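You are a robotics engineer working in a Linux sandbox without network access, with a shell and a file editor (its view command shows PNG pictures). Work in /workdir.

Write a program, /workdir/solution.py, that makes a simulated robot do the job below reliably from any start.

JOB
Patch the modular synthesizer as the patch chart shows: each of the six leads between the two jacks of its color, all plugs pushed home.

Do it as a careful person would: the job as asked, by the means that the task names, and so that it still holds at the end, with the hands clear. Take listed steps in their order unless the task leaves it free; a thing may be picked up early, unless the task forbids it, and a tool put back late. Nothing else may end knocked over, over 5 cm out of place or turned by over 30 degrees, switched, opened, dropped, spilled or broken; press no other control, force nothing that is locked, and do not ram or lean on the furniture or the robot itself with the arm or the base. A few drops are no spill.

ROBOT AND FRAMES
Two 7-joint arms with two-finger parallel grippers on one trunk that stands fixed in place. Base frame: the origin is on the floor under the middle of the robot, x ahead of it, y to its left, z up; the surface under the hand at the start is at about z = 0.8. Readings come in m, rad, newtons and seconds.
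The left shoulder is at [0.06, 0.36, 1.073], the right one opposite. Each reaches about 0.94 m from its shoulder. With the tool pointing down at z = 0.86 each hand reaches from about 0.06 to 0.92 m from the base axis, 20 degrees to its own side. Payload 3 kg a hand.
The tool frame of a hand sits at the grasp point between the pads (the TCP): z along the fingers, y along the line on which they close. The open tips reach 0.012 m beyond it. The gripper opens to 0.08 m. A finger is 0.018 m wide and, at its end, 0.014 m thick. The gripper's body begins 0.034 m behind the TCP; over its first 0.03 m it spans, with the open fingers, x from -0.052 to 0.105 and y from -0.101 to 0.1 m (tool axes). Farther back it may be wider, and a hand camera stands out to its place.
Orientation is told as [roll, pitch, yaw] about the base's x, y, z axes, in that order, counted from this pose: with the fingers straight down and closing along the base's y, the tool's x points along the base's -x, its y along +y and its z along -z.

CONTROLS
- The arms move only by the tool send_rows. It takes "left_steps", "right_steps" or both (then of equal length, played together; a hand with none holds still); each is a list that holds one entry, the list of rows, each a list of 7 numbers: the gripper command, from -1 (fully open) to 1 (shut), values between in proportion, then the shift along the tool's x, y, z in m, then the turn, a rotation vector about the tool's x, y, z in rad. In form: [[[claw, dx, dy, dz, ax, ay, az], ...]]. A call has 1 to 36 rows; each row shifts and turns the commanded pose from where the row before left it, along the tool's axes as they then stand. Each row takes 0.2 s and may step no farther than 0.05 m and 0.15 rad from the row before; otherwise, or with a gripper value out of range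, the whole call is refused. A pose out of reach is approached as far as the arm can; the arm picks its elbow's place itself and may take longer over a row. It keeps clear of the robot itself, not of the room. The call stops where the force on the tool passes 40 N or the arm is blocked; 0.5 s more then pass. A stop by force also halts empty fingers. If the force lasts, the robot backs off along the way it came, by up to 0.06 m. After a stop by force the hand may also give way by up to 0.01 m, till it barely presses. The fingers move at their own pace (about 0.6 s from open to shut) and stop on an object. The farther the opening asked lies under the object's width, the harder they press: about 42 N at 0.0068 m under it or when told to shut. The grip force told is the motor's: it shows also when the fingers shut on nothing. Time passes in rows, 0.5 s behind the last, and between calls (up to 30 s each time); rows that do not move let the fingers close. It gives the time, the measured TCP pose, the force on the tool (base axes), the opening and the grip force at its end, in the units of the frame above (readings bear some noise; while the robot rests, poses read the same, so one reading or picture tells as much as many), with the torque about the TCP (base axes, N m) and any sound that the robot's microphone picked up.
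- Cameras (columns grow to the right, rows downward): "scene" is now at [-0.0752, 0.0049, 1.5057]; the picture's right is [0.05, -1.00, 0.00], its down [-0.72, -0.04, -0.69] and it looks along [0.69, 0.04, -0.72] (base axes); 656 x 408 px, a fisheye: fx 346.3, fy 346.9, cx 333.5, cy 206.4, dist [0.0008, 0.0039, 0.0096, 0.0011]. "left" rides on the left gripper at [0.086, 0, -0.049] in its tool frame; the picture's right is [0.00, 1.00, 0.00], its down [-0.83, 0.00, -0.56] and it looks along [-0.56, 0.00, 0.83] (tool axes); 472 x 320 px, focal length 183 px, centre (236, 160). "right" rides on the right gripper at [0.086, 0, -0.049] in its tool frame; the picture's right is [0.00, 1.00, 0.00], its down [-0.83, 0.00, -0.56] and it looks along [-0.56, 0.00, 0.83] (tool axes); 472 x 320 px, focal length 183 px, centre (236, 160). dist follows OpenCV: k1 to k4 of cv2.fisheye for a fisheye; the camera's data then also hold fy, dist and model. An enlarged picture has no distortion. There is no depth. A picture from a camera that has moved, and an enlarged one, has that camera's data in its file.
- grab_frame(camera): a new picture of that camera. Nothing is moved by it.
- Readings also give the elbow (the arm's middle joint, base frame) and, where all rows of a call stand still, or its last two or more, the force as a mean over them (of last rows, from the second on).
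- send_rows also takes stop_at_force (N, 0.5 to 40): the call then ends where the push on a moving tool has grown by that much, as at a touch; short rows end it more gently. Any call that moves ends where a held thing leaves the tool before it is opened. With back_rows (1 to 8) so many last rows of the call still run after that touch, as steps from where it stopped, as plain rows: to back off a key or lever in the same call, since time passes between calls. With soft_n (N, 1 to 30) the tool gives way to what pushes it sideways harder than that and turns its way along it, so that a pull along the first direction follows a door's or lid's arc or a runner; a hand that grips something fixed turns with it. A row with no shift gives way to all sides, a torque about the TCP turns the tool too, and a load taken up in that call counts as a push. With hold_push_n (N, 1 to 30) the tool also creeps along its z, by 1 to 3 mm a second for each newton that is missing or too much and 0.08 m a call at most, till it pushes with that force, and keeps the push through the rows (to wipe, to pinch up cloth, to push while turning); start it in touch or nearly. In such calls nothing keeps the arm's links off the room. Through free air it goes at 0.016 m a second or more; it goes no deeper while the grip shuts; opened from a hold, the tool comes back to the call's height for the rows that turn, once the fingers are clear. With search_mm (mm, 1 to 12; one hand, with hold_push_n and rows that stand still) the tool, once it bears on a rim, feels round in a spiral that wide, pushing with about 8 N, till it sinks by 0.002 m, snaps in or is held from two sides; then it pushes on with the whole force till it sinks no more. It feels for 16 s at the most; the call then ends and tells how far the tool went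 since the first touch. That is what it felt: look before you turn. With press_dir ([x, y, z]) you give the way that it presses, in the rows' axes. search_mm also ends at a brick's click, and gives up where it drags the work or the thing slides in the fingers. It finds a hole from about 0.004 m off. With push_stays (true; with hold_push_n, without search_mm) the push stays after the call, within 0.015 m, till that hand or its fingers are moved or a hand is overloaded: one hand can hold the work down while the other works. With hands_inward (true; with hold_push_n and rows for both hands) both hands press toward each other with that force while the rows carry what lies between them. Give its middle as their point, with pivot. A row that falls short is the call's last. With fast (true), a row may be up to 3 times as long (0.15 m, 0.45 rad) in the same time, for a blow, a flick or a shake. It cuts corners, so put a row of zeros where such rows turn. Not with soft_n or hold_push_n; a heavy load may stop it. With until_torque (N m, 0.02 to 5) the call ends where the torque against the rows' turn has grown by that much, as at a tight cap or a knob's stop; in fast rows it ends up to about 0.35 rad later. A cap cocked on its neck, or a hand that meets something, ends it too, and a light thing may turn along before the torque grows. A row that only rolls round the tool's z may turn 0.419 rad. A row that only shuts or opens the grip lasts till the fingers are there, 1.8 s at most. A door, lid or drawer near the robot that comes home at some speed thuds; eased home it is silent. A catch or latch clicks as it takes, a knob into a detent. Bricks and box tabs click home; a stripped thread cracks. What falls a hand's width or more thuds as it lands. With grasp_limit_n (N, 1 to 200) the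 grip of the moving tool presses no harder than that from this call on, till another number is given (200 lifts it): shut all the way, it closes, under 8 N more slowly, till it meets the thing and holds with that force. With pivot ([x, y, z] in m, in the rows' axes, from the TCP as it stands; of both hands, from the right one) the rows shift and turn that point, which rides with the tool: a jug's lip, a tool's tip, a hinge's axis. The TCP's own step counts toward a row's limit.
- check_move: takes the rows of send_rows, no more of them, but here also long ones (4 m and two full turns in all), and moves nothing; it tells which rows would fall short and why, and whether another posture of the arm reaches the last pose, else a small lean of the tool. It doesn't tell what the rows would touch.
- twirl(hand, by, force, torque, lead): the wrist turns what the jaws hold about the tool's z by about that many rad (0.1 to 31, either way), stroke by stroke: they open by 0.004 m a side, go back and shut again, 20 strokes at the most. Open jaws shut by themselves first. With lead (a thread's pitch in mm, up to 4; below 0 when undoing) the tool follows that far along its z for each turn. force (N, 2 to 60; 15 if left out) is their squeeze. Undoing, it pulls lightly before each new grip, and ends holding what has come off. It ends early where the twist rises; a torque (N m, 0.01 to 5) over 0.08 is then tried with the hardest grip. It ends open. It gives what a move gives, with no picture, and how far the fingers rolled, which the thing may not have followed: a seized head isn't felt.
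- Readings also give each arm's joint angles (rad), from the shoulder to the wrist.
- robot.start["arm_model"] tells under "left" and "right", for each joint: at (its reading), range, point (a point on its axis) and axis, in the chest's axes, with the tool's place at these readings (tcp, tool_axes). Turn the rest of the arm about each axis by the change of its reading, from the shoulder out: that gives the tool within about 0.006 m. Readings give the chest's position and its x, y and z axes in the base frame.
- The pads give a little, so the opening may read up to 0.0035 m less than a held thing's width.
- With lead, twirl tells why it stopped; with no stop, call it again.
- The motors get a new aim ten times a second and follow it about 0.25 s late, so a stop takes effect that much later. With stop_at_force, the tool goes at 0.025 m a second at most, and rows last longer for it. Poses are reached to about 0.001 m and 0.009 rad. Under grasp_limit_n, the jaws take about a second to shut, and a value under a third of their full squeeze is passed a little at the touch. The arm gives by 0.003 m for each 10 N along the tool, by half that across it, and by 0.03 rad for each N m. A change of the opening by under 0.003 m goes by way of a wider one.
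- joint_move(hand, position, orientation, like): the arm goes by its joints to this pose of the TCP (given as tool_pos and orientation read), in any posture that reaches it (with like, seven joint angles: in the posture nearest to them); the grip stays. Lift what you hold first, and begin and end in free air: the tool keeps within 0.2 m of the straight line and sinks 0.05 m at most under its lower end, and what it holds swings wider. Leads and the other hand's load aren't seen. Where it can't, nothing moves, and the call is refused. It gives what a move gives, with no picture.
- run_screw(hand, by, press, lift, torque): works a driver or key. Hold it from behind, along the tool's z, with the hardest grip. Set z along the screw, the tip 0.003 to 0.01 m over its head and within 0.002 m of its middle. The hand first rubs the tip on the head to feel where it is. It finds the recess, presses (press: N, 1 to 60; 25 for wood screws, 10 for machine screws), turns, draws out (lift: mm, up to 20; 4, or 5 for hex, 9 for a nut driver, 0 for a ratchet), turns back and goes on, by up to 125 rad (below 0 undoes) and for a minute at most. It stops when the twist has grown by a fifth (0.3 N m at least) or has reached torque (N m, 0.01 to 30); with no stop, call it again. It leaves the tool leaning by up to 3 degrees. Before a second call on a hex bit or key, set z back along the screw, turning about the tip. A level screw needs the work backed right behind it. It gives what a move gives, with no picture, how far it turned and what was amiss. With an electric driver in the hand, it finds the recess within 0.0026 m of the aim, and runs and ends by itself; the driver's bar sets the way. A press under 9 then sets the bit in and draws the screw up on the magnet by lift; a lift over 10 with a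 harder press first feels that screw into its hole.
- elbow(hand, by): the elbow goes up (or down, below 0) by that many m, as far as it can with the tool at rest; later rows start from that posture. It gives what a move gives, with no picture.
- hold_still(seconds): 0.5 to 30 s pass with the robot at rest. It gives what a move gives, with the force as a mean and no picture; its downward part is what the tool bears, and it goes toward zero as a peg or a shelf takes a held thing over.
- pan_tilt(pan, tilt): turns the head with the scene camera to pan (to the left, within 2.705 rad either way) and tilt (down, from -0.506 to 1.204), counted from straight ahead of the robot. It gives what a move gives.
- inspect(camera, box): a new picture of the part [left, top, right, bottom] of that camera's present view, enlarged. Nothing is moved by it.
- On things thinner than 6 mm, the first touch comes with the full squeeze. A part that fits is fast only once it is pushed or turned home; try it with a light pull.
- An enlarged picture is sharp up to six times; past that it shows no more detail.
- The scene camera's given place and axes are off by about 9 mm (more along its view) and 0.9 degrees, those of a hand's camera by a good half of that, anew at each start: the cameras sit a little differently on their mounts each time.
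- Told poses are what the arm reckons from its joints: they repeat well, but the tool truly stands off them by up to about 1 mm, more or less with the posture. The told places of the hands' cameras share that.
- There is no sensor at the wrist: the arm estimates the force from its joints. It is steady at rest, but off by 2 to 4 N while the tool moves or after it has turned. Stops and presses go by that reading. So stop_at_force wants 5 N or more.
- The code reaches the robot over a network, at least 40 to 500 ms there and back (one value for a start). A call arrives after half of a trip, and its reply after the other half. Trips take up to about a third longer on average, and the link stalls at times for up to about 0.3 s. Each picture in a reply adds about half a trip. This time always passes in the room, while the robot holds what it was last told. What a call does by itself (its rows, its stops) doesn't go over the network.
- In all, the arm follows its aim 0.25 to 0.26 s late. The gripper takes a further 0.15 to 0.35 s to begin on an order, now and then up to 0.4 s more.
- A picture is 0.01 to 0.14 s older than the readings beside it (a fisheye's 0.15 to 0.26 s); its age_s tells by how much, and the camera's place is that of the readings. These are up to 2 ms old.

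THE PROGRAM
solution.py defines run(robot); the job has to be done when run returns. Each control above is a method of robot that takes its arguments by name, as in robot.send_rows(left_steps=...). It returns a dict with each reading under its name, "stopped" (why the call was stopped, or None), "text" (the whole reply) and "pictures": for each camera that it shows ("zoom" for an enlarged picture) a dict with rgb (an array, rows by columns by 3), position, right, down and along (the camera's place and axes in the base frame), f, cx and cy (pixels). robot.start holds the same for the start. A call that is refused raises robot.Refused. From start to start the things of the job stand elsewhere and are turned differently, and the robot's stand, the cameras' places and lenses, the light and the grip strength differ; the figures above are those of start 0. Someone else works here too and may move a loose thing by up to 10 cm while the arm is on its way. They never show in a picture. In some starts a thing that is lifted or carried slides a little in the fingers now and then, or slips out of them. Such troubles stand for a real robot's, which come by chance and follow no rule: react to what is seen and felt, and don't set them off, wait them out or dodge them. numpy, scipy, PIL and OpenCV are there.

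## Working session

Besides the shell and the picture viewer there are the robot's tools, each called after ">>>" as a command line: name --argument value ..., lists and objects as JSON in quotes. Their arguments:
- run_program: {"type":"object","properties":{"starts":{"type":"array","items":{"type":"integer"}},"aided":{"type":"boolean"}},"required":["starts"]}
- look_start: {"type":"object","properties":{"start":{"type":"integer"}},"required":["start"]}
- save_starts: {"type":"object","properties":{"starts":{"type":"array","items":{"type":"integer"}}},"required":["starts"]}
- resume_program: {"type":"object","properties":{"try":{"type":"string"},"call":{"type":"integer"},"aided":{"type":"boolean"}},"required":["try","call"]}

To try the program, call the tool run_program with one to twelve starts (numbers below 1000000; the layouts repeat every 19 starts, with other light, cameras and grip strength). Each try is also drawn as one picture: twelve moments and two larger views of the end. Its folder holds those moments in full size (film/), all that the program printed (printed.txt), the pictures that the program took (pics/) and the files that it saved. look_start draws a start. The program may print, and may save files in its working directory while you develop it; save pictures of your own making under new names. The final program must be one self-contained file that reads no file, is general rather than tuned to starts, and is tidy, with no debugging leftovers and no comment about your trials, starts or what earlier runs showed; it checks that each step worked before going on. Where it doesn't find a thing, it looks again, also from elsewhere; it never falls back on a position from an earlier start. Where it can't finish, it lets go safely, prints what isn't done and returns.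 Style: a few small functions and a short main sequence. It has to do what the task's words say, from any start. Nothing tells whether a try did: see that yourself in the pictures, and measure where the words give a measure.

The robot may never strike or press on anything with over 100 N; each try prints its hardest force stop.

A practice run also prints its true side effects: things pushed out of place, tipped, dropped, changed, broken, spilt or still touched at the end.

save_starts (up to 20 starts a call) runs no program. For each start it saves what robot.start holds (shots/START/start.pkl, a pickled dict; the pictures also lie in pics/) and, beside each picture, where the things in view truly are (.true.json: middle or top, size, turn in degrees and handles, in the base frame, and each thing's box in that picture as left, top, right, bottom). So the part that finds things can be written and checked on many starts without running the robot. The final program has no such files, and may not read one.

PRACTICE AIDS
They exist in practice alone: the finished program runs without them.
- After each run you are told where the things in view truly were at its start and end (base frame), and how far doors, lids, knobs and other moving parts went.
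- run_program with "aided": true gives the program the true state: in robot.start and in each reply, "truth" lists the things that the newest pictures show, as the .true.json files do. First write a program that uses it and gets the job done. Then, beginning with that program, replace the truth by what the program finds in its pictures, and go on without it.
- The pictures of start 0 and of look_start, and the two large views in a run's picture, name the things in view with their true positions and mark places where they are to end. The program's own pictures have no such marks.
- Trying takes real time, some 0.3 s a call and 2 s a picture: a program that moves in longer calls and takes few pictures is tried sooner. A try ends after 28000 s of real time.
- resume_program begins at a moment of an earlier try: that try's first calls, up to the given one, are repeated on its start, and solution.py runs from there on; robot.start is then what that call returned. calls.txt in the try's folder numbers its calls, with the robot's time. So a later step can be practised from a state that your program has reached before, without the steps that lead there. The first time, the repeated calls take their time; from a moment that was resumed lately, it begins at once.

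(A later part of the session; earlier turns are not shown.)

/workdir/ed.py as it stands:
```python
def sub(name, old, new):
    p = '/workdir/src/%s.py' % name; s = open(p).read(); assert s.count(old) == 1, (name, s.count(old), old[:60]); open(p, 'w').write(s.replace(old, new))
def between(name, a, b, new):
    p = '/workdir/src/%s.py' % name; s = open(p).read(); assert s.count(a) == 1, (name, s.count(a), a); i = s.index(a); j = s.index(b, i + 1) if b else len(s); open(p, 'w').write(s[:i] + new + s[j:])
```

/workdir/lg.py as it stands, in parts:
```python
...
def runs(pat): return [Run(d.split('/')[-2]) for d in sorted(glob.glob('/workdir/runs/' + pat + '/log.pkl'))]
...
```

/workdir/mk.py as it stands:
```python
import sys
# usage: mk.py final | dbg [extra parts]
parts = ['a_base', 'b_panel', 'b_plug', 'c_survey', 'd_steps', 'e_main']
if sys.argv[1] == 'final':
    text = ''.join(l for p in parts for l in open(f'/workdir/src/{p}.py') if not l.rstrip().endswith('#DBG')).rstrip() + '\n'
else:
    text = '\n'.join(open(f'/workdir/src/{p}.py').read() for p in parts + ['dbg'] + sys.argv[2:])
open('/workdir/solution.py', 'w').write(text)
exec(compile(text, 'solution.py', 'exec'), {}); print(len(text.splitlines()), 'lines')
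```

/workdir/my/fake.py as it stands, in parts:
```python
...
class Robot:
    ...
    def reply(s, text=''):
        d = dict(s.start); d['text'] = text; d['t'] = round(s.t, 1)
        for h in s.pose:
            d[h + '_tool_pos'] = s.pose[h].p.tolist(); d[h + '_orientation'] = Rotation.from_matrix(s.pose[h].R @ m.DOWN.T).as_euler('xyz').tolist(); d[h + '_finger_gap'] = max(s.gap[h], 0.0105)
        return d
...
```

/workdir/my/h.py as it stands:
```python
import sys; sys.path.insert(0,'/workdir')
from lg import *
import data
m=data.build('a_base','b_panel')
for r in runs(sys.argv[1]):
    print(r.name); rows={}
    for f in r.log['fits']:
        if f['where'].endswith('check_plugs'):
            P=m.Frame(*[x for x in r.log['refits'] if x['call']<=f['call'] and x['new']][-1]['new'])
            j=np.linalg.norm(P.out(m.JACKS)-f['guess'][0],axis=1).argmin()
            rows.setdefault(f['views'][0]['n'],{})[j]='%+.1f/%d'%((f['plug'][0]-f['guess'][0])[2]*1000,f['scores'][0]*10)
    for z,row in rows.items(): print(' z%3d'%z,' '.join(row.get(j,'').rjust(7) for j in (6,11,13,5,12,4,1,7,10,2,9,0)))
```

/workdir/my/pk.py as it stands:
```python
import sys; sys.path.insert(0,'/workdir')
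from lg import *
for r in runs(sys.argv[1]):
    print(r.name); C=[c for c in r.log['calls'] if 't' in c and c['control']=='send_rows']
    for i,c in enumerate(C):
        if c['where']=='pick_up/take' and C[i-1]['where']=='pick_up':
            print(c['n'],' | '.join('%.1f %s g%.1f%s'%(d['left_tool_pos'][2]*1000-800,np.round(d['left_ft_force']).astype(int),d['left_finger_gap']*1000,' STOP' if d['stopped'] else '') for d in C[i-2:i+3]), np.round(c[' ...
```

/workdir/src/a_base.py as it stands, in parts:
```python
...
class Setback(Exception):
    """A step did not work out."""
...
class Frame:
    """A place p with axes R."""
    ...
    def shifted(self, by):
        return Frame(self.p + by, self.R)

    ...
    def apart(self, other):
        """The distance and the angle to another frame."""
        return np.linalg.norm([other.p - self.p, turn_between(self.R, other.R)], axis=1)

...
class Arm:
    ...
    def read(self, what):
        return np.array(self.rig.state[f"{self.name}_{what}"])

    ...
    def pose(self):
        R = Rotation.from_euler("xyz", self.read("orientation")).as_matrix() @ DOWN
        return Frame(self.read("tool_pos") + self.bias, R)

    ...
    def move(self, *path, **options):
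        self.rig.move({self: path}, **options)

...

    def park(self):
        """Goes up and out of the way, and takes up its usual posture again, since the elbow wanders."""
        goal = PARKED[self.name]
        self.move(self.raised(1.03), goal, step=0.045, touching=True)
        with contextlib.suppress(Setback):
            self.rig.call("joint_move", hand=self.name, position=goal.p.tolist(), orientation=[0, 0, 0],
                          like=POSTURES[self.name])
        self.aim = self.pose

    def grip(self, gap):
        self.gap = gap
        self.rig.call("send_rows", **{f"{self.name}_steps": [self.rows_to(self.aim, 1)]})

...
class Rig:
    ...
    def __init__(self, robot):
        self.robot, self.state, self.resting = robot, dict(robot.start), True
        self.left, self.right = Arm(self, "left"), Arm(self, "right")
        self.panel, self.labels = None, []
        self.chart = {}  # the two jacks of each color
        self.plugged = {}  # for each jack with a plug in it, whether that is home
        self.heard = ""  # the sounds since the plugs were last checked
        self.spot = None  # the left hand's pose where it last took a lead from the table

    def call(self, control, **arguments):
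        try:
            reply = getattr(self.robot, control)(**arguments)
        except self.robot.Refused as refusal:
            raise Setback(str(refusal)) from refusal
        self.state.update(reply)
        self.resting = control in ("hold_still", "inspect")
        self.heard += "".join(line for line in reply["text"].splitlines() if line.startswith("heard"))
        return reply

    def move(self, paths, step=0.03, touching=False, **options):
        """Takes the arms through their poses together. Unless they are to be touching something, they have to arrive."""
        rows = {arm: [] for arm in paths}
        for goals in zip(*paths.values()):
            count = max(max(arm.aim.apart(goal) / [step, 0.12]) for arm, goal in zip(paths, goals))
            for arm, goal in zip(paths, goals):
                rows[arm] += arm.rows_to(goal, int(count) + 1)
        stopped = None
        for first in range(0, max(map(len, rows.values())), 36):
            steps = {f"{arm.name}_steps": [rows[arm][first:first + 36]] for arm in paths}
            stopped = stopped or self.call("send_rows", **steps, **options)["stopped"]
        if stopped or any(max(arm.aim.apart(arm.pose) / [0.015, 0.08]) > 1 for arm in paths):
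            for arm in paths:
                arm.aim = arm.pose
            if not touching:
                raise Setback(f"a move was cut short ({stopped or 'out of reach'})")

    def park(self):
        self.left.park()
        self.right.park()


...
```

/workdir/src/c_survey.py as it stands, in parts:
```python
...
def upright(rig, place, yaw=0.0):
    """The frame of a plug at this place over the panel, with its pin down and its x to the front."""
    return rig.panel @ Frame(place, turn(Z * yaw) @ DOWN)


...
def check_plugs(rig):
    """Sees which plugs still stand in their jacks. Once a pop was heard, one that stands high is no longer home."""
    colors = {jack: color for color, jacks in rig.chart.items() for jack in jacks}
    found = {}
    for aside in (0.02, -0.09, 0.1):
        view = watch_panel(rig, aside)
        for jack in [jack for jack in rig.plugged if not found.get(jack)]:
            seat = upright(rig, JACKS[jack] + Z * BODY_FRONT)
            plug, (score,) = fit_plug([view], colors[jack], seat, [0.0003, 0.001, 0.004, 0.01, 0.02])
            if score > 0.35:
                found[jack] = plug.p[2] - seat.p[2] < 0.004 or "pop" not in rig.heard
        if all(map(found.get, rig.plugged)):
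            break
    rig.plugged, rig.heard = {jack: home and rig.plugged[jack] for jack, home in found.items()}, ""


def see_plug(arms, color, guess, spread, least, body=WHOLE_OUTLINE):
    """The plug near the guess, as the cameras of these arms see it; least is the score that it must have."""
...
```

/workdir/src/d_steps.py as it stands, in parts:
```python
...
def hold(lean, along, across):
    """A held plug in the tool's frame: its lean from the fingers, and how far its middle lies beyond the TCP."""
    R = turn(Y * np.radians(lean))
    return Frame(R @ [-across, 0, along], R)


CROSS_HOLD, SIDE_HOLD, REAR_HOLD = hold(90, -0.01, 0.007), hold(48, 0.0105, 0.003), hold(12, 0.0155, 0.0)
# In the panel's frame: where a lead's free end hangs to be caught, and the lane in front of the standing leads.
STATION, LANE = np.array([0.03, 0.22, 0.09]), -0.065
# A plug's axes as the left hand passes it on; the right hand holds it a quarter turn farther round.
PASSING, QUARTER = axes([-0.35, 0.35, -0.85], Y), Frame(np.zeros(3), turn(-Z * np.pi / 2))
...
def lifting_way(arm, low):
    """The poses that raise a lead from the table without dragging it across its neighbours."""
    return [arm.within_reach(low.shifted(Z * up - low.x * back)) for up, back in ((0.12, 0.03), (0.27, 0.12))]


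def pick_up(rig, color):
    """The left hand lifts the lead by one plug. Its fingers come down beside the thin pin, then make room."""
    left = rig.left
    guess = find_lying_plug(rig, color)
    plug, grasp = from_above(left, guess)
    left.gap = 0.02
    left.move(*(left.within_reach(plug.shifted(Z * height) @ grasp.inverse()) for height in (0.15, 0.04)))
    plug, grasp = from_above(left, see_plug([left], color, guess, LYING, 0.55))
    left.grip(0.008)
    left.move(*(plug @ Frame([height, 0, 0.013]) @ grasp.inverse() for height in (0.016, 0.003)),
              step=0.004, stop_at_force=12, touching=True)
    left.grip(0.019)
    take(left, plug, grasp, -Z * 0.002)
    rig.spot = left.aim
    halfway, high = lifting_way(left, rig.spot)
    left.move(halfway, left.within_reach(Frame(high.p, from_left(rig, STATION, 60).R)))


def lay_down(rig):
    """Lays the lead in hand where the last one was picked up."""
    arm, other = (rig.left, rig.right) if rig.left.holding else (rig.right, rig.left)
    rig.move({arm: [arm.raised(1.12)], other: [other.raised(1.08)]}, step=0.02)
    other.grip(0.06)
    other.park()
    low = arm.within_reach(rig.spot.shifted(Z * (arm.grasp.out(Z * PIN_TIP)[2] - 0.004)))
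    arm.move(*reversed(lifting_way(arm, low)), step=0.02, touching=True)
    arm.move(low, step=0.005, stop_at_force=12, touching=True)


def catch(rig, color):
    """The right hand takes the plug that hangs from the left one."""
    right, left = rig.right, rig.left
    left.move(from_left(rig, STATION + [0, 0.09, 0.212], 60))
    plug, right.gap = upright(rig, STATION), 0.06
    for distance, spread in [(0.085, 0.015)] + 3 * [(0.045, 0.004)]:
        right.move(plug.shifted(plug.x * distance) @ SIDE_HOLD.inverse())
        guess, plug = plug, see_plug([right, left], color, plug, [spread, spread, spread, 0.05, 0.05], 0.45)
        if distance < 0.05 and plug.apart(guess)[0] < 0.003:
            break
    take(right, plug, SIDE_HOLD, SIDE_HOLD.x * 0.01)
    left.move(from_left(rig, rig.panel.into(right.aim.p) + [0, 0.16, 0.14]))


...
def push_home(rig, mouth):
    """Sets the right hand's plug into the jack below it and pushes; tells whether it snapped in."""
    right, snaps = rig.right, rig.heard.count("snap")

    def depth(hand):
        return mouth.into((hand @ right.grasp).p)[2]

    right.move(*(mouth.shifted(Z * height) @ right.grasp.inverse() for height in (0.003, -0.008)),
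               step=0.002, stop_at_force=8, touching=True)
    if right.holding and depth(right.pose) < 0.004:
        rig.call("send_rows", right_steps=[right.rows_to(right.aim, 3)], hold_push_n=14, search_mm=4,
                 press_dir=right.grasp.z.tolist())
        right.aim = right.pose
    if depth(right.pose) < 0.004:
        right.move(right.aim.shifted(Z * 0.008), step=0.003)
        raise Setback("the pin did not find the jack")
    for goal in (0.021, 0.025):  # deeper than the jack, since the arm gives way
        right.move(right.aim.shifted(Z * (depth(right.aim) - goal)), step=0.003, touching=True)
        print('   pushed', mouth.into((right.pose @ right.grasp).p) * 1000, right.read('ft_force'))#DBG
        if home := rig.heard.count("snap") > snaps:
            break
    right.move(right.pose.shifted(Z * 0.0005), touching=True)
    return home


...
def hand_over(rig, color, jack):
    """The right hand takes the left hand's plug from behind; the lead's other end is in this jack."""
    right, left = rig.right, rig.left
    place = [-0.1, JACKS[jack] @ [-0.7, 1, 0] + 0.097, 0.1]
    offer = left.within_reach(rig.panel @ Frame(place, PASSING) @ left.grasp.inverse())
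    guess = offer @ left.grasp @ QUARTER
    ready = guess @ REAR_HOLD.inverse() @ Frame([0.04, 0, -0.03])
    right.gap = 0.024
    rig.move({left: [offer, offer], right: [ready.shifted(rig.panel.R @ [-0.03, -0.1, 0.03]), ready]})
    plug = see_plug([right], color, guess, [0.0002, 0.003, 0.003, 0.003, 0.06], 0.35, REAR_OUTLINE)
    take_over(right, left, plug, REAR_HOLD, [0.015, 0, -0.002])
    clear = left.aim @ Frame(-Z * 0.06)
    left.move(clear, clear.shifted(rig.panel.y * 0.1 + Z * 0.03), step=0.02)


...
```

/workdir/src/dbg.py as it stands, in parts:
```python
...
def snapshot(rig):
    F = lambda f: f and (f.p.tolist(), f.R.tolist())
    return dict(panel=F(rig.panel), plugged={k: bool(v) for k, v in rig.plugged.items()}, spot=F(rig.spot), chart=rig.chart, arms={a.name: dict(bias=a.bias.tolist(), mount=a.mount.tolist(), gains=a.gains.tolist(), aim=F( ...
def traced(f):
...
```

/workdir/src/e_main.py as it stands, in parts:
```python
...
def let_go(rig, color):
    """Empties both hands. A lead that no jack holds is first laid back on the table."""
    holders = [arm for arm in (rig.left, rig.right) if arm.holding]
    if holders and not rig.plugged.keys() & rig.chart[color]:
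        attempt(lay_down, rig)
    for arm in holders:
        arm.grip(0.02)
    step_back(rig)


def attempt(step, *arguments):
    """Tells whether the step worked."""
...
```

```bash
cd /workdir && python - <<'E'
from lg import *
for r in runs('01[78]*'):
    s=list(r.log['states'].values())[0]
    print(r.name,[ (np.array(s['arms'][h]['bias'])*1000).round(1) for h in ('left','right')], round(s['panel'][0][2],4), [round(s['spot'][0][2]*1000-800,1) for s in r.log['states'].values() if s['spot']][::6])
E
grep -h "over 40\|40 N\|passe" runs/018*/printed.txt | cut -c1-220; python my/pk.py '018_start[23][129]'; sed -n '/#30[5-9]/,/#325/p' runs/018_start54/printed.txt | head -30 | cut -c1-250
```

```text
   #380 pick_up/take send_rows ['stopped in row 5 (left hand): the force on the tool passed its limit at 40 N (the readings are from after the stop); the commanded']
   #67 pick_up/take send_rows ['stopped in row 1 (left hand): the force on the tool passed its limit at 40 N (the readings are from after the stop); the commanded']
   #388 pick_up/take send_rows ['stopped in row 5 (left hand): the force on the tool passed its limit at 40 N (the readings are from after the stop); the commanded']
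   #389 pick_up/take send_rows ['stopped in row 1 (left hand): the force on the tool passed its limit at 40 N (the readings are from after the stop); the commanded']
   #306 pick_up/take send_rows ['stopped in row 1 (left hand): the force on the tool passed its limit at 40 N (the readings are from after the stop); the commanded']
018_start22
67 15.4 [ 1 -1  1] g7.4 | 15.3 [ 1 -1  1] g19.4 | 12.6 [ 1  0 -1] g19.4 | 12.6 [ 0  0 -1] g10.7 | 281.2 [-1  2 -1] g10.7 [-0.    0.   -1.55]
144 14.8 [ 0 -1 -1] g7.2 | 14.8 [ 0 -2 -1] g19.2 | 12.3 [-1  1  1] g19.0 | 12.3 [-1  2  2] g10.7 | 280.6 [-1  0 -1] g10.7 [ 0.    0.   -1.48]
221 15.6 [ 2 -2 -1] g7.4 | 16.7 [ 2 -2  0] g19.4 | 13.4 [-2  0  3] g19.4 | 13.4 [-2  1  1] g10.7 | 278.4 [-1  0  1] g10.7 [ 0.   -0.   -1.59]
298 15.4 [0 1 1] g7.2 | 15.1 [0 1 2] g19.1 | 12.5 [-3 -2  0] g19.1 | 12.4 [-1  0  1] g10.7 | 281.4 [-1 -2 -1] g10.7 [-0.    0.   -1.56]
375 15.3 [ 0 -2 -1] g7.2 | 15.4 [ 0 -1 -1] g19.1 | 12.7 [-1  2  1] g19.1 | 12.6 [0 3 0] g10.7 | 282.2 [0 3 0] g10.7 [ 0.   -0.   -1.57]
451 16.2 [0 3 1] g8.8 | 16.2 [0 3 1] g18.9 | 13.2 [-2 -2 -2] g18.9 | 13.1 [-1 -2 -1] g10.7 | 282.1 [ 0 -1 -2] g10.7 [-0.    0.   -1.57]
018_start29
67 15.6 [-4  0  3] g7.1 | 15.4 [-3  0  2] g19.1 | 12.5 [ 3  1 -2] g19.1 | 12.5 [ 3  0 -1] g10.5 | 283.1 [ 1  0 -2] g10.5 [ 0.    0.   -1.54]
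144 15.8 [ 0  1 -1] g7.8 | 15.8 [ 0  0 -1] g18.9 | 12.5 [0 1 0] g18.9 | 12.4 [0 1 0] g10.5 | 283.1 [ 1 -2 -2] g10.5 [-0.01 -0.   -1.56]
221 15.7 [1 0 0] g7.3 | 15.7 [1 0 0] g19.3 | 12.9 [0 1 0] g19.3 | 12.9 [0 1 0] g10.5 | 282.5 [ 0  1 -3] g10.5 [ 0.   -0.   -1.57]
302 16.0 [-2  0  0] g7.6 | 16.2 [-2  0  0] g18.5 | 13.2 [ 2  0 -1] g18.5 | 13.2 [ 2  0 -1] g10.5 | 283.4 [ 1 -1 -1] g10.5 [ 0.   -0.   -1.58]
384 14.9 [0 0 1] g8.4 | 14.9 [0 0 1] g18.5 | 12.0 [-1  1  3] g18.3 | 12.0 [1 1 0] g10.7 | 281.4 [ 2  1 -2] g10.7 [ 0.    0.   -1.62]
463 16.6 [0 0 0] g8.6 | 16.4 [0 0 0] g18.7 | 13.3 [ 0 -2 -1] g18.7 | 13.3 [ 0 -2  0] g10.5 | 283.4 [ 0  0 -2] g10.5 [ 0.    0.   -1.52]
018_start31
66 24.0 [-1  0  3] g7.2 STOP | 22.6 [1 1 2] g19.2 | 12.5 [ 0 -2  1] g19.2 | 12.7 [-2 -2  0] g10.6 STOP | 283.0 [-1 -1 -1] g10.6 [-0.   -0.   -1.61]
148 16.0 [1 0 1] g8.9 | 16.2 [1 0 1] g18.8 | 13.4 [-1  1 -1] g18.8 | 13.4 [-1  0 -2] g10.6 | 283.3 [-1  0 -3] g10.6 [ 0.    0.   -1.57]
230 16.5 [-1  1 -1] g7.2 | 16.5 [0 1 0] g19.4 | 13.0 [-1  0  1] g19.4 | 12.9 [-1 -1  0] g10.6 | 282.9 [ 0 -2 -2] g10.6 [ 0.    0.   -1.48]
312 16.1 [0 2 0] g8.6 | 16.2 [0 1 1] g18.6 | 13.3 [-1  0 -2] g18.6 | 13.3 [-1  0 -2] g10.6 | 282.4 [-1 -1 -2] g10.6 [ 0.    0.   -1.58]
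403 15.6 [ 0 -2  0] g8.4 | 15.7 [ 0 -1  0] g19.4 | 12.8 [ 0  1 -1] g19.4 | 13.0 [ 0  1 -1] g10.8 | 282.9 [ 1  1 -2] g10.8 [-0.   -0.   -2.22]
495 15.8 [1 1 0] g7.6 | 15.9 [0 0 0] g18.6 | 13.0 [-1  1  0] g18.6 | 13.2 [-1  1  0] g11.6 | 282.6 [-2 -1 -3] g11.6 [ 0.    0.   -0.53]
549 16.1 [ 0 -1  2] g8.7 | 16.1 [ 0 -1  2] g18.8 | 13.4 [-1 -1 -1] g18.8 | 13.4 [ 0 -1 -1] g10.6 | 283.4 [-1 -1 -4] g10.6 [ 0.    0.   -1.63]
634 14.7 [-1  1  2] g8.6 | 14.9 [-1  1  1] g18.4 | 12.3 [-1 -1  2] g18.4 | 12.3 [0 0 0] g10.6 | 282.2 [-1  0 -1] g10.6 [-0.01  0.   -1.57]
708 23.9 [0 1 3] g7.2 STOP | 23.1 [0 1 0] g19.4 | 12.4 [0 1 3] g19.4 | 12.4 [0 0 1] g2.3 | 12.4 [0 1 1] g19.2 [ 0.    0.   -1.62]
725 14.9 [ 0 -1  0] g7.2 | 14.8 [-1  0  1] g19.2 | 12.3 [-1  0  0] g19.2 | 12.3 [-1  2  2] g10.6 | 281.6 [ 1  0 -2] g10.6 [ 0.    0.   -2.11]
791 15.8 [-1 -1  1] g7.4 | 15.6 [-1 -1  1] g18.4 | 12.5 [0 2 0] g18.4 | 12.4 [0 2 0] g11.6 | 283.0 [-4  0 -4] g11.6 [ 0.    0.   -0.03]
   #306 pick_up/take send_rows ['stopped in row 1 (left hand): the force on the tool passed its limit at 40 N (the readings are from after the stop); the commanded']
   r [ 0.605 -0.307  1.002] F [0.6, 1.1, 3.2] gap 0.0156 q [-1.3, 0.7, 1.6, 2.2, -1.0, 1.2, 0.8] el [0.2, -0.53, 1.32]
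   l [0.751 0.032 1.071] F [-1.0, -1.5, -3.1] gap 0.0 q [-0.1, 0.8, 0.7, 1.2, 0.1, 1.2, -1.3] el [0.33, 0.33, 1.26]
-- pick_up yellow #307 t 486.8
   fit pick_up/find_lying_plug/fit_lying_plug yellow z94 [-0.1 -1.2 -0.4] [ 0.  -0.5] [1.01]
   fit pick_up/find_lying_plug/fit_lying_plug yellow z94 [0.  1.3 5.4] [0.1 1.2] [0.84]
   fit pick_up/find_lying_plug/fit_lying_plug yellow z95 [ 0.1 -0.1 -1.1] [0.  0.7] [0.9]
   fit pick_up/find_lying_plug/fit_lying_plug yellow z95 [0.  0.1 6.2] [ 0.  -1.4] [0.77]
   fit pick_up/find_lying_plug/fit_lying_plug yellow z96 [  0.1  -1.9 -29.6] [-0.  10.5] [0.82]
   fit pick_up/find_lying_plug/fit_lying_plug yellow z96 [ 0.   2.9 34.4] [0.1 9.5] [0.98]
   fit pick_up/find_lying_plug/fit_lying_plug yellow z97 [-0.  -1.6  1.2] [  0.  -10.9] [0.4]
   fit pick_up/find_lying_plug/fit_lying_plug yellow z97 [-0.  -1.2  0.1] [ -0.  -13.5] [0.39]
   fit pick_up yellow z98 [ 0.2 -0.8  0.1] [ 0.  -2.2] [0.92]
   r [ 0.605 -0.307  1.002] F [0.8, 1.2, 2.8] gap 0.0156 q [-1.3, 0.7, 1.6, 2.2, -1.0, 1.2, 0.8] el [0.2, -0.53, 1.32]
   l [0.752 0.033 1.071] F [-2.1, 0.0, -3.5] gap 0.0106 q [-0.1, 0.8, 0.7, 1.2, 0.0, 1.2, -1.3] el [0.33, 0.34, 1.26]
-- catch yellow #323 t 512.0
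   fit catch yellow z99 [ 0.8 -7.4  2. ] [-3.1  2. ] [0.86 0.87]
   fit catch yellow z101 [-0.  -0.3 -0.5] [-0.1 -1.6] [0.98 0.91]
   r [ 0.731 -0.132  0.941] F [-0.7, -0.1, -0.6] gap 0.011 q [-0.6, 0.8, 1.0, 1.9, -2.0, 0.8, 1.8] el [0.31, -0.43, 1.27]
   l [0.744 0.027 1.077] F [-1.2, -0.5, -1.4] gap 0.0106 q [-0.3, 0.8, 0.8, 1.3, 0.2, 1.0, -1.4] el [0.33, 0.37, 1.26]
-- plug_in yellow 1 #335 t 528.6
   marks [17] [ 0.6  0.1 -0.9  0.4]
   fit plug_in yellow z104 [-0.4 -0.6 -0.3] [ 0.9 -0.4] [0.89 0.36]
   marks [6, 13] [ 0.  -0.1 -0.7 -0.4]
   #347 plug_in/push_home send_rows ["stopped in row 8 (right hand): the force on the tool changed by as much as was asked; the commanded pose now lies on the row's lin"]
   #348 plug_in/push_home send_rows ['the right tool went since the first touch: [-0.0004, 0.0, -0.0116]', 'heard: snap', 'stopped in row 3 (right hand): it sank and bears again, or is held from two sides; the commanded pose is now the measured one']
   pushed [ 0.045 -0.363 13.935] [ 1.4 -1.7 16.6]
   r [ 0.622 -0.259  0.883] F [1.7, -0.5, -0.5] gap 0.0158 q [-1.1, 0.9, 1.3, 2.4, -2.4, 0.9, 1.9] el [0.24, -0.57, 1.24]
   l [ 0.687 -0.07   0.94 ] F [-3.0, 0.1, -2.1] gap 0.0106 q [-0.1, 0.9, 0.8, 1.5, 0.2, 0.7, -1.5] el [0.35, 0.34, 1.23]
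-- hand_over yellow 1 #352 t 557.5Traceback (most recent call last):
  File "<stdin>", line 4, in <module>
KeyError: 'spot'
```

```bash
cd /workdir && cp -r src src_018 && python - <<'E'
from ed import *
between('a_base','        if stopped or any(max(arm.aim.apart','    def park(self):\n        self.left','''        short = stopped or any(max(arm.aim.apart(arm.pose) / [0.015, 0.08]) > 1 for arm in paths)
        for arm in paths:
            if short:
                arm.aim = arm.pose
            elif not touching:  # rows are relative, so their small errors would add up
                arm.aim = Frame(arm.pose.p, arm.aim.R)
        if short and not touching:
            raise Setback(f"a move was cut short ({stopped or 'out of reach'})")

''')
sub('a_base','''    def grip(self, gap):''','''    def set_elbow(self, height):
        with contextlib.suppress(Setback):
            self.rig.call("elbow", hand=self.name, by=float(height - self.read("elbow")[2]))

    def grip(self, gap):''')
sub('a_base','''        self.spot = None  # the left hand's pose where it last took a lead from the table''','''        self.spots = {}  # for each color, the left hand's pose where it first took that lead from the table''')
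sub('d_steps','hold(90, -0.01, 0.007)','hold(90, -0.01, 0.008)')
sub('d_steps','''    rig.spot = left.aim
    halfway, high = lifting_way(left, rig.spot)''','''    rig.spots.setdefault(color, left.aim)
    halfway, high = lifting_way(left, left.aim)''')
sub('d_steps','''def lay_down(rig):
    """Lays the lead in hand where the last one was picked up."""''','''def lay_down(rig, color):
    """Lays the lead in hand back where it was found."""''')
sub('d_steps','rig.spot.shifted','rig.spots[color].shifted')
sub('e_main','attempt(lay_down, rig)','attempt(lay_down, rig, color)')
sub('d_steps','''    plug, right.gap = upright(rig, STATION), 0.06
''','''    right.set_elbow(ELBOW)
    plug, right.gap = upright(rig, STATION), 0.06
''')
sub('d_steps','''    plug = see_plug([right], color, guess, [0.0002,''','''    right.set_elbow(ELBOW)
    plug = see_plug([right], color, guess, [0.0002,''')
sub('d_steps','''# A plug's axes as the left''','''ELBOW = 1.22  # the height of the right elbow that leaves its wrist the most play
# A plug's axes as the left''')
sub('d_steps','right.move(right.pose.shifted(Z * 0.0005), touching=True)','right.move(right.pose.shifted(-Z * 0.001), touching=True)')
sub('dbg',"spot=F(rig.spot)","spots={k: F(v) for k, v in rig.spots.items()}")
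E
python my/h.py '01[78]*' | head -70
```

```text
017_start21
 z 42  +0.1/7  +2.4/6                                                                                
 z 67  +1.3/7  +0.7/6  +0.4/7  -1.0/7                                                                
 z 94  -0.0/6  +1.3/7  +0.8/7  +0.4/6  +0.9/8  -1.9/7                                                
 z119  -0.3/6  +2.2/7  +0.2/7  -1.4/7  +1.0/7  -0.9/7  -1.9/6  +0.3/7                                
 z143  +0.4/6  +1.6/6  +0.1/7  -0.8/7  +0.9/8  -1.9/7  -0.9/6  -0.1/7  +0.8/6  +1.4/6                
 z168  +1.4/3  +4.0/4  +2.1/5  -1.9/5  +3.8/6  -0.5/6  -1.5/3  +5.2/6  +4.8/5  +1.1/1  +5.9/2  +2.5/2
 z170  +1.8/4  +3.0/4                  +3.2/4          -2.6/2  +1.4/6  +2.3/5  -1.2/5  +4.4/3  -1.6/3
017_start57
 z 40  -1.2/8  +1.3/7                                                                                
 z 65  -0.6/7  +1.7/7  +0.8/7  -0.2/7                                                                
 z 92  -1.1/6  +0.8/7  -0.8/7  -0.8/8  +0.4/8  -1.2/7                                                
 z117  -1.1/7  +2.2/7  +0.5/7  -0.2/8  +0.8/8  -0.6/7  -1.5/6  +0.3/8                                
 z142  -1.1/7  +2.6/7  +0.1/7  +0.6/7  +1.3/8  -1.0/7  +0.1/7  +0.9/8  +0.5/7  +0.1/6                
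 z167  +0.5/3  +4.7/6  +2.4/6  +3.1/4  +3.9/6  -2.2/5  -4.5/5  -0.1/7  +2.0/5  -0.4/2  +2.6/4  -0.0/3
 z168  -1.3/4  +0.8/7          -1.1/4  +0.6/7                                  -0.6/7  +0.8/7  -1.6/6
017_start63
 z 38  -0.8/8  +1.8/7                                                                                
 z 69  -0.3/7  +1.6/7  +0.3/8  -0.5/7                                                                
 z 94  -0.0/4  +1.4/7  +0.2/8  -0.9/8  +0.9/8  -1.2/7                                                
 z 95  -0.8/6                                                                                        
 z120  -0.7/5  +2.0/7  +0.4/8  -0.1/7  +0.0/8  -1.2/7  -0.6/7  +0.0/8                                
 z145  +0.2/4  +3.1/7  +0.6/8  -0.6/8  +1.4/8  -0.5/7  -0.5/6  -0.2/8  +1.1/7  +4.3/6                
 z146  -0.1/6  +1.4/7                                                          +0.3/8                
 z169  +0.6/4  +2.9/7  +0.9/8  -0.6/7  +1.4/8  -0.0/7  -0.3/6  +0.5/7  +1.3/7  +0.4/2  +3.5/4  +0.9/5
 z171  -0.7/2                                                                  -1.3/6  +2.3/4        
 z173  -0.7/5                                                                          +4.0/4        
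017_start70
 z 40  -1.2/7  +2.0/6                                                                                
 z 65  -1.7/5  +1.5/6  +0.6/7  -1.0/7                                                                
 z 90  +0.2/6  +1.3/6  +0.5/7  +0.5/6  +1.0/7  -0.6/7                                                
 z115  +0.3/7  +2.0/6  +1.1/6  +1.2/6  +1.6/7  -0.3/7  -0.0/7  +1.2/8                                
 z141  +3.9/3  +4.6/3  +3.4/5  +1.5/5  +6.7/4  +2.2/5  -1.4/5  +1.8/6  +1.1/4  +1.5/5                
 z143  -2.0/3  +2.1/4  +3.9/4          +1.6/4                          +1.3/4                        
 z144  +0.6/5  +2.3/7  +0.5/7          +1.5/7                          +0.7/7                        
018_start22
 z 37  -0.6/8  +1.6/7                                                                                
 z 60  -0.5/7  +1.6/7  +1.0/8  +0.2/7                                                                
 z 83  -0.3/6  +1.8/7  +1.2/8  +0.4/7  +1.7/8  -0.5/7                                                
 z106  -0.8/6  +1.6/7  +1.4/7  -0.3/7  +1.7/8  -0.5/7  -1.1/6  +1.2/7                                
 z129  -0.3/6  +1.8/6  +1.3/7  +0.4/7  +1.4/8  +0.0/7  -0.4/6  +0.2/8  +1.4/7  +1.1/6                
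 z150  +0.2/6  +3.8/6  +1.0/7  +0.3/7  +1.5/8  +0.4/6  -0.2/6  +0.6/7  +1.7/6  +2.0/2  +1.5/4  +0.6/5
 z151                                                                          -0.0/6                
018_start26
 z 36  -0.3/7  +1.6/7                                                                                
 z 59  +0.1/7  +0.9/7  +1.4/8  -0.4/8                                                                
 z 84  +0.0/5  +1.4/7  +1.3/7  +1.5/6  +1.1/8  -1.3/7                                                
 z107  -1.9/5  +1.5/7  +1.4/7  +0.9/7  +1.6/8  -1.2/7  +0.0/7  +0.8/8                                
 z132  +0.1/4  +1.1/6  +0.8/7  -1.1/5  +1.4/8  -1.5/7  +0.3/7  +0.6/8  +0.3/6  +1.0/6                
 z153  +0.3/4  +1.2/6  +1.6/7  +0.2/6  +1.0/8  -1.6/7  +0.4/7  +0.4/8  +1.4/6  +0.1/2  +0.8/6  +0.1/6
 z154                                                                          +0.4/8                
018_start29
 z 37  +0.6/7  +8.3/7                                                                                
 z 60  +1.3/7  +8.3/7  +0.9/8  -0.6/7                                                                
 z 85  +1.1/6  +7.7/7  +0.5/7  -0.5/6  +0.5/8  -1.0/7                                                
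 z110  +1.4/5  +8.0/7  +0.4/8  -0.1/7  +1.6/8  -1.0/7  -0.7/7  +1.5/8                                
 z135  +1.9/5  +8.5/7  +0.7/7  +0.1/7  +0.9/8  -1.0/7  -0.9/7  +1.2/8  +0.1/7  +0.5/7                
 z158  +1.2/5  +8.3/7  +0.8/8  -1.4/7  +1.6/8  -0.8/7  -0.9/7  +0.7/8  +0.4/7  -0.1/3  +0.2/5  -0.0/7
018_start31
 z 37  -0.3/7  +1.9/6                                                                                
 z 61  -2.5/5  +1.5/6  +0.2/7  -1.4/7                                                                
 z 85  -1.4/5  +2.8/6  +0.6/7  -0.5/7  +1.4/7  +0.2/7                                                
 z110  -6.0/3  +1.7/6  +0.9/7  -0.4/7  +1.6/7  -0.3/7                                                
 z135  -1.1/4  +1.8/6  +0.5/7  -0.8/7  +1.3/7  -0.4/7                                                
 z150  -0.8/6  +1.7/6  +0.6/7  -0.2/7  +1.8/7  -0.6/7                                                
 z174  -1.0/4  +2.3/6  +0.7/7  +0.1/7  +1.2/7  -0.0/7                  +1.8/6  -1.3/7                
 z192  -0.1/4  +2.2/6  +0.9/7  +0.1/7  +1.2/7  -0.1/7                  +1.8/6  -1.3/7                
 z212  +0.1/4  +2.3/6  +0.5/7  -0.7/7  +1.2/7  +0.1/7                  +1.6/6  +1.8/6                
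 z229  -6.5/4  +2.6/6  +0.7/7  -0.5/7  +1.4/7  +0.4/7                  +1.6/6  +1.4/6                
018_start37
```

```bash
cd /workdir && python - <<'E'
from ed import *
sub('c_survey','''"""Sees which plugs still stand in their jacks. Once a pop was heard, one that stands high is no longer home."""''','''"""Sees which plugs still stand in their jacks; one that stands high in every view is no longer home."""''')
sub('c_survey','''< 0.004 or "pop" not in rig.heard''','''< 0.003''')
sub('c_survey','''    rig.plugged, rig.heard = {jack: home and rig.plugged[jack] for jack, home in found.items()}, ""''','''    rig.plugged = {jack: home and rig.plugged[jack] for jack, home in found.items()}''')
sub('a_base','''        self.heard = ""  # the sounds since the plugs were last checked''','''        self.snaps = 0  # how often a plug was heard to snap in''')
sub('a_base','''        self.heard += "".join(line for line in reply["text"].splitlines() if line.startswith("heard"))''','''        self.snaps += any(line.startswith("heard") and "snap" in line for line in reply["text"].splitlines())''')
sub('d_steps','rig.right, rig.heard.count("snap")','rig.right, rig.snaps')
sub('d_steps','rig.heard.count("snap") > snaps','rig.snaps > snaps')
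E
python mk.py dbg && cat my/fake.py | head -60; python my/fake.py 0.62 -0.2 | tail -5
```

```text
1002 lines
# dry run: a kinematic stand-in for the robot, with perception stubbed, to catch slips in the code
import sys, pickle, types, numpy as np
from scipy.spatial.transform import Rotation
m = types.ModuleType('m'); exec(compile(open('/workdir/solution.py').read(), 'solution.py', 'exec'), m.__dict__)
class Robot:
    class Refused(Exception): pass
    def __init__(s):
        s.start = pickle.load(open('/workdir/shots/0/start.pkl', 'rb')); s.t = 0
        s.pose = {h: m.Frame(s.start[h + '_tool_pos'], m.DOWN) for h in ('left', 'right')}; s.gap = dict(left=.08, right=.08)
    def reply(s, text=''):
        d = dict(s.start); d['text'] = text; d['t'] = round(s.t, 1)
        for h in s.pose:
            d[h + '_tool_pos'] = s.pose[h].p.tolist(); d[h + '_orientation'] = Rotation.from_matrix(s.pose[h].R @ m.DOWN.T).as_euler('xyz').tolist(); d[h + '_finger_gap'] = max(s.gap[h], 0.0105)
        return d
    def send_rows(s, left_steps=None, right_steps=None, **k):
        for h, st in (('left', left_steps), ('right', right_steps)):
            if st:
                assert 1 <= len(st[0]) <= 36
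                for r in st[0]:
                    assert np.linalg.norm(r[1:4]) <= .05 and np.linalg.norm(r[4:]) <= .15 and abs(r[0]) <= 1
                    s.pose[h] = s.pose[h] @ m.Frame(r[1:4], m.turn(r[4:])); s.gap[h] = (1 - r[0]) * .04
        s.t += 0.9 + 0.2 * len((left_steps or right_steps)[0])
        return s.reply('heard: snap' if s.pose['right'].p[2] < 0.861 else '')
    def hold_still(s, seconds): s.t += 1; return s.reply()
    def check_move(s, **k): return s.reply()
    def joint_move(s, hand, position, orientation, like): s.pose[hand] = m.Frame(position, m.DOWN); return s.reply()
    def inspect(s, camera, box):
        assert 0 <= box[0] < box[2] <= 472 and 0 <= box[1] < box[3] <= 320, box
        d = s.reply(); d['pictures'] = dict(zoom=dict(s.start['pictures'][camera])); return d
P = m.Frame([float(sys.argv[1]), float(sys.argv[2]), .84])
def survey(rig):
    rig.panel = P
    rig.chart = dict(red=[0, 9], yellow=[1, 7], green=[2, 10], blue=[4, 12], orange=[5, 13], purple=[6, 11])
m.survey = survey; m.find_panel = lambda *a: (P, 1); m.refit_panel = lambda *a: P
m.fit_plug = lambda views, c, g, *a: (g, np.ones(len(views)))
m.lying_plugs = lambda *a: [m.Frame([P.p[0] + .17, P.p[1] + .52, .806], m.axes(m.Y, m.Z))]
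wr = m.Arm.within_reach
def within(s, g):
    r = wr(s, g)
    if np.linalg.norm(r.p - g.p) > 0: print('      clamped', sys._getframe(1).f_code.co_name, (r.p - g.p).round(3))
    return r
m.Arm.within_reach = within
import os; os.chdir('/tmp'); m.run(Robot())
            ~~~~~~~^^^^^^^^^^^^^^^^^^^^^
AttributeError: 'Robot' object has no attribute 'elbow'

END t 32.6 calls 22 zooms 4
                                                                                                                                                                                                                                                                                                                                                                                                                                                                                                                                                                                                                                                                                                                                                                                                                                                                                                                                                                                                                                                                                                                                                                                                                                                                                                                                                                                                                                                                                                                                                            
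```

```bash
cd /workdir && sed -i 's/^    def check_move(s, \*\*k): return s.reply()/&\n    def elbow(s, **k): return s.reply()/' my/fake.py && python my/fake.py 0.62 -0.2 | tail -4 | cut -c1-200
```

```text
   #466 park/park send_rows ['']
   #467 park/park joint_move ['']
END t 657.5 calls 467 zooms 121
                                                                                                                                                                                                        
```

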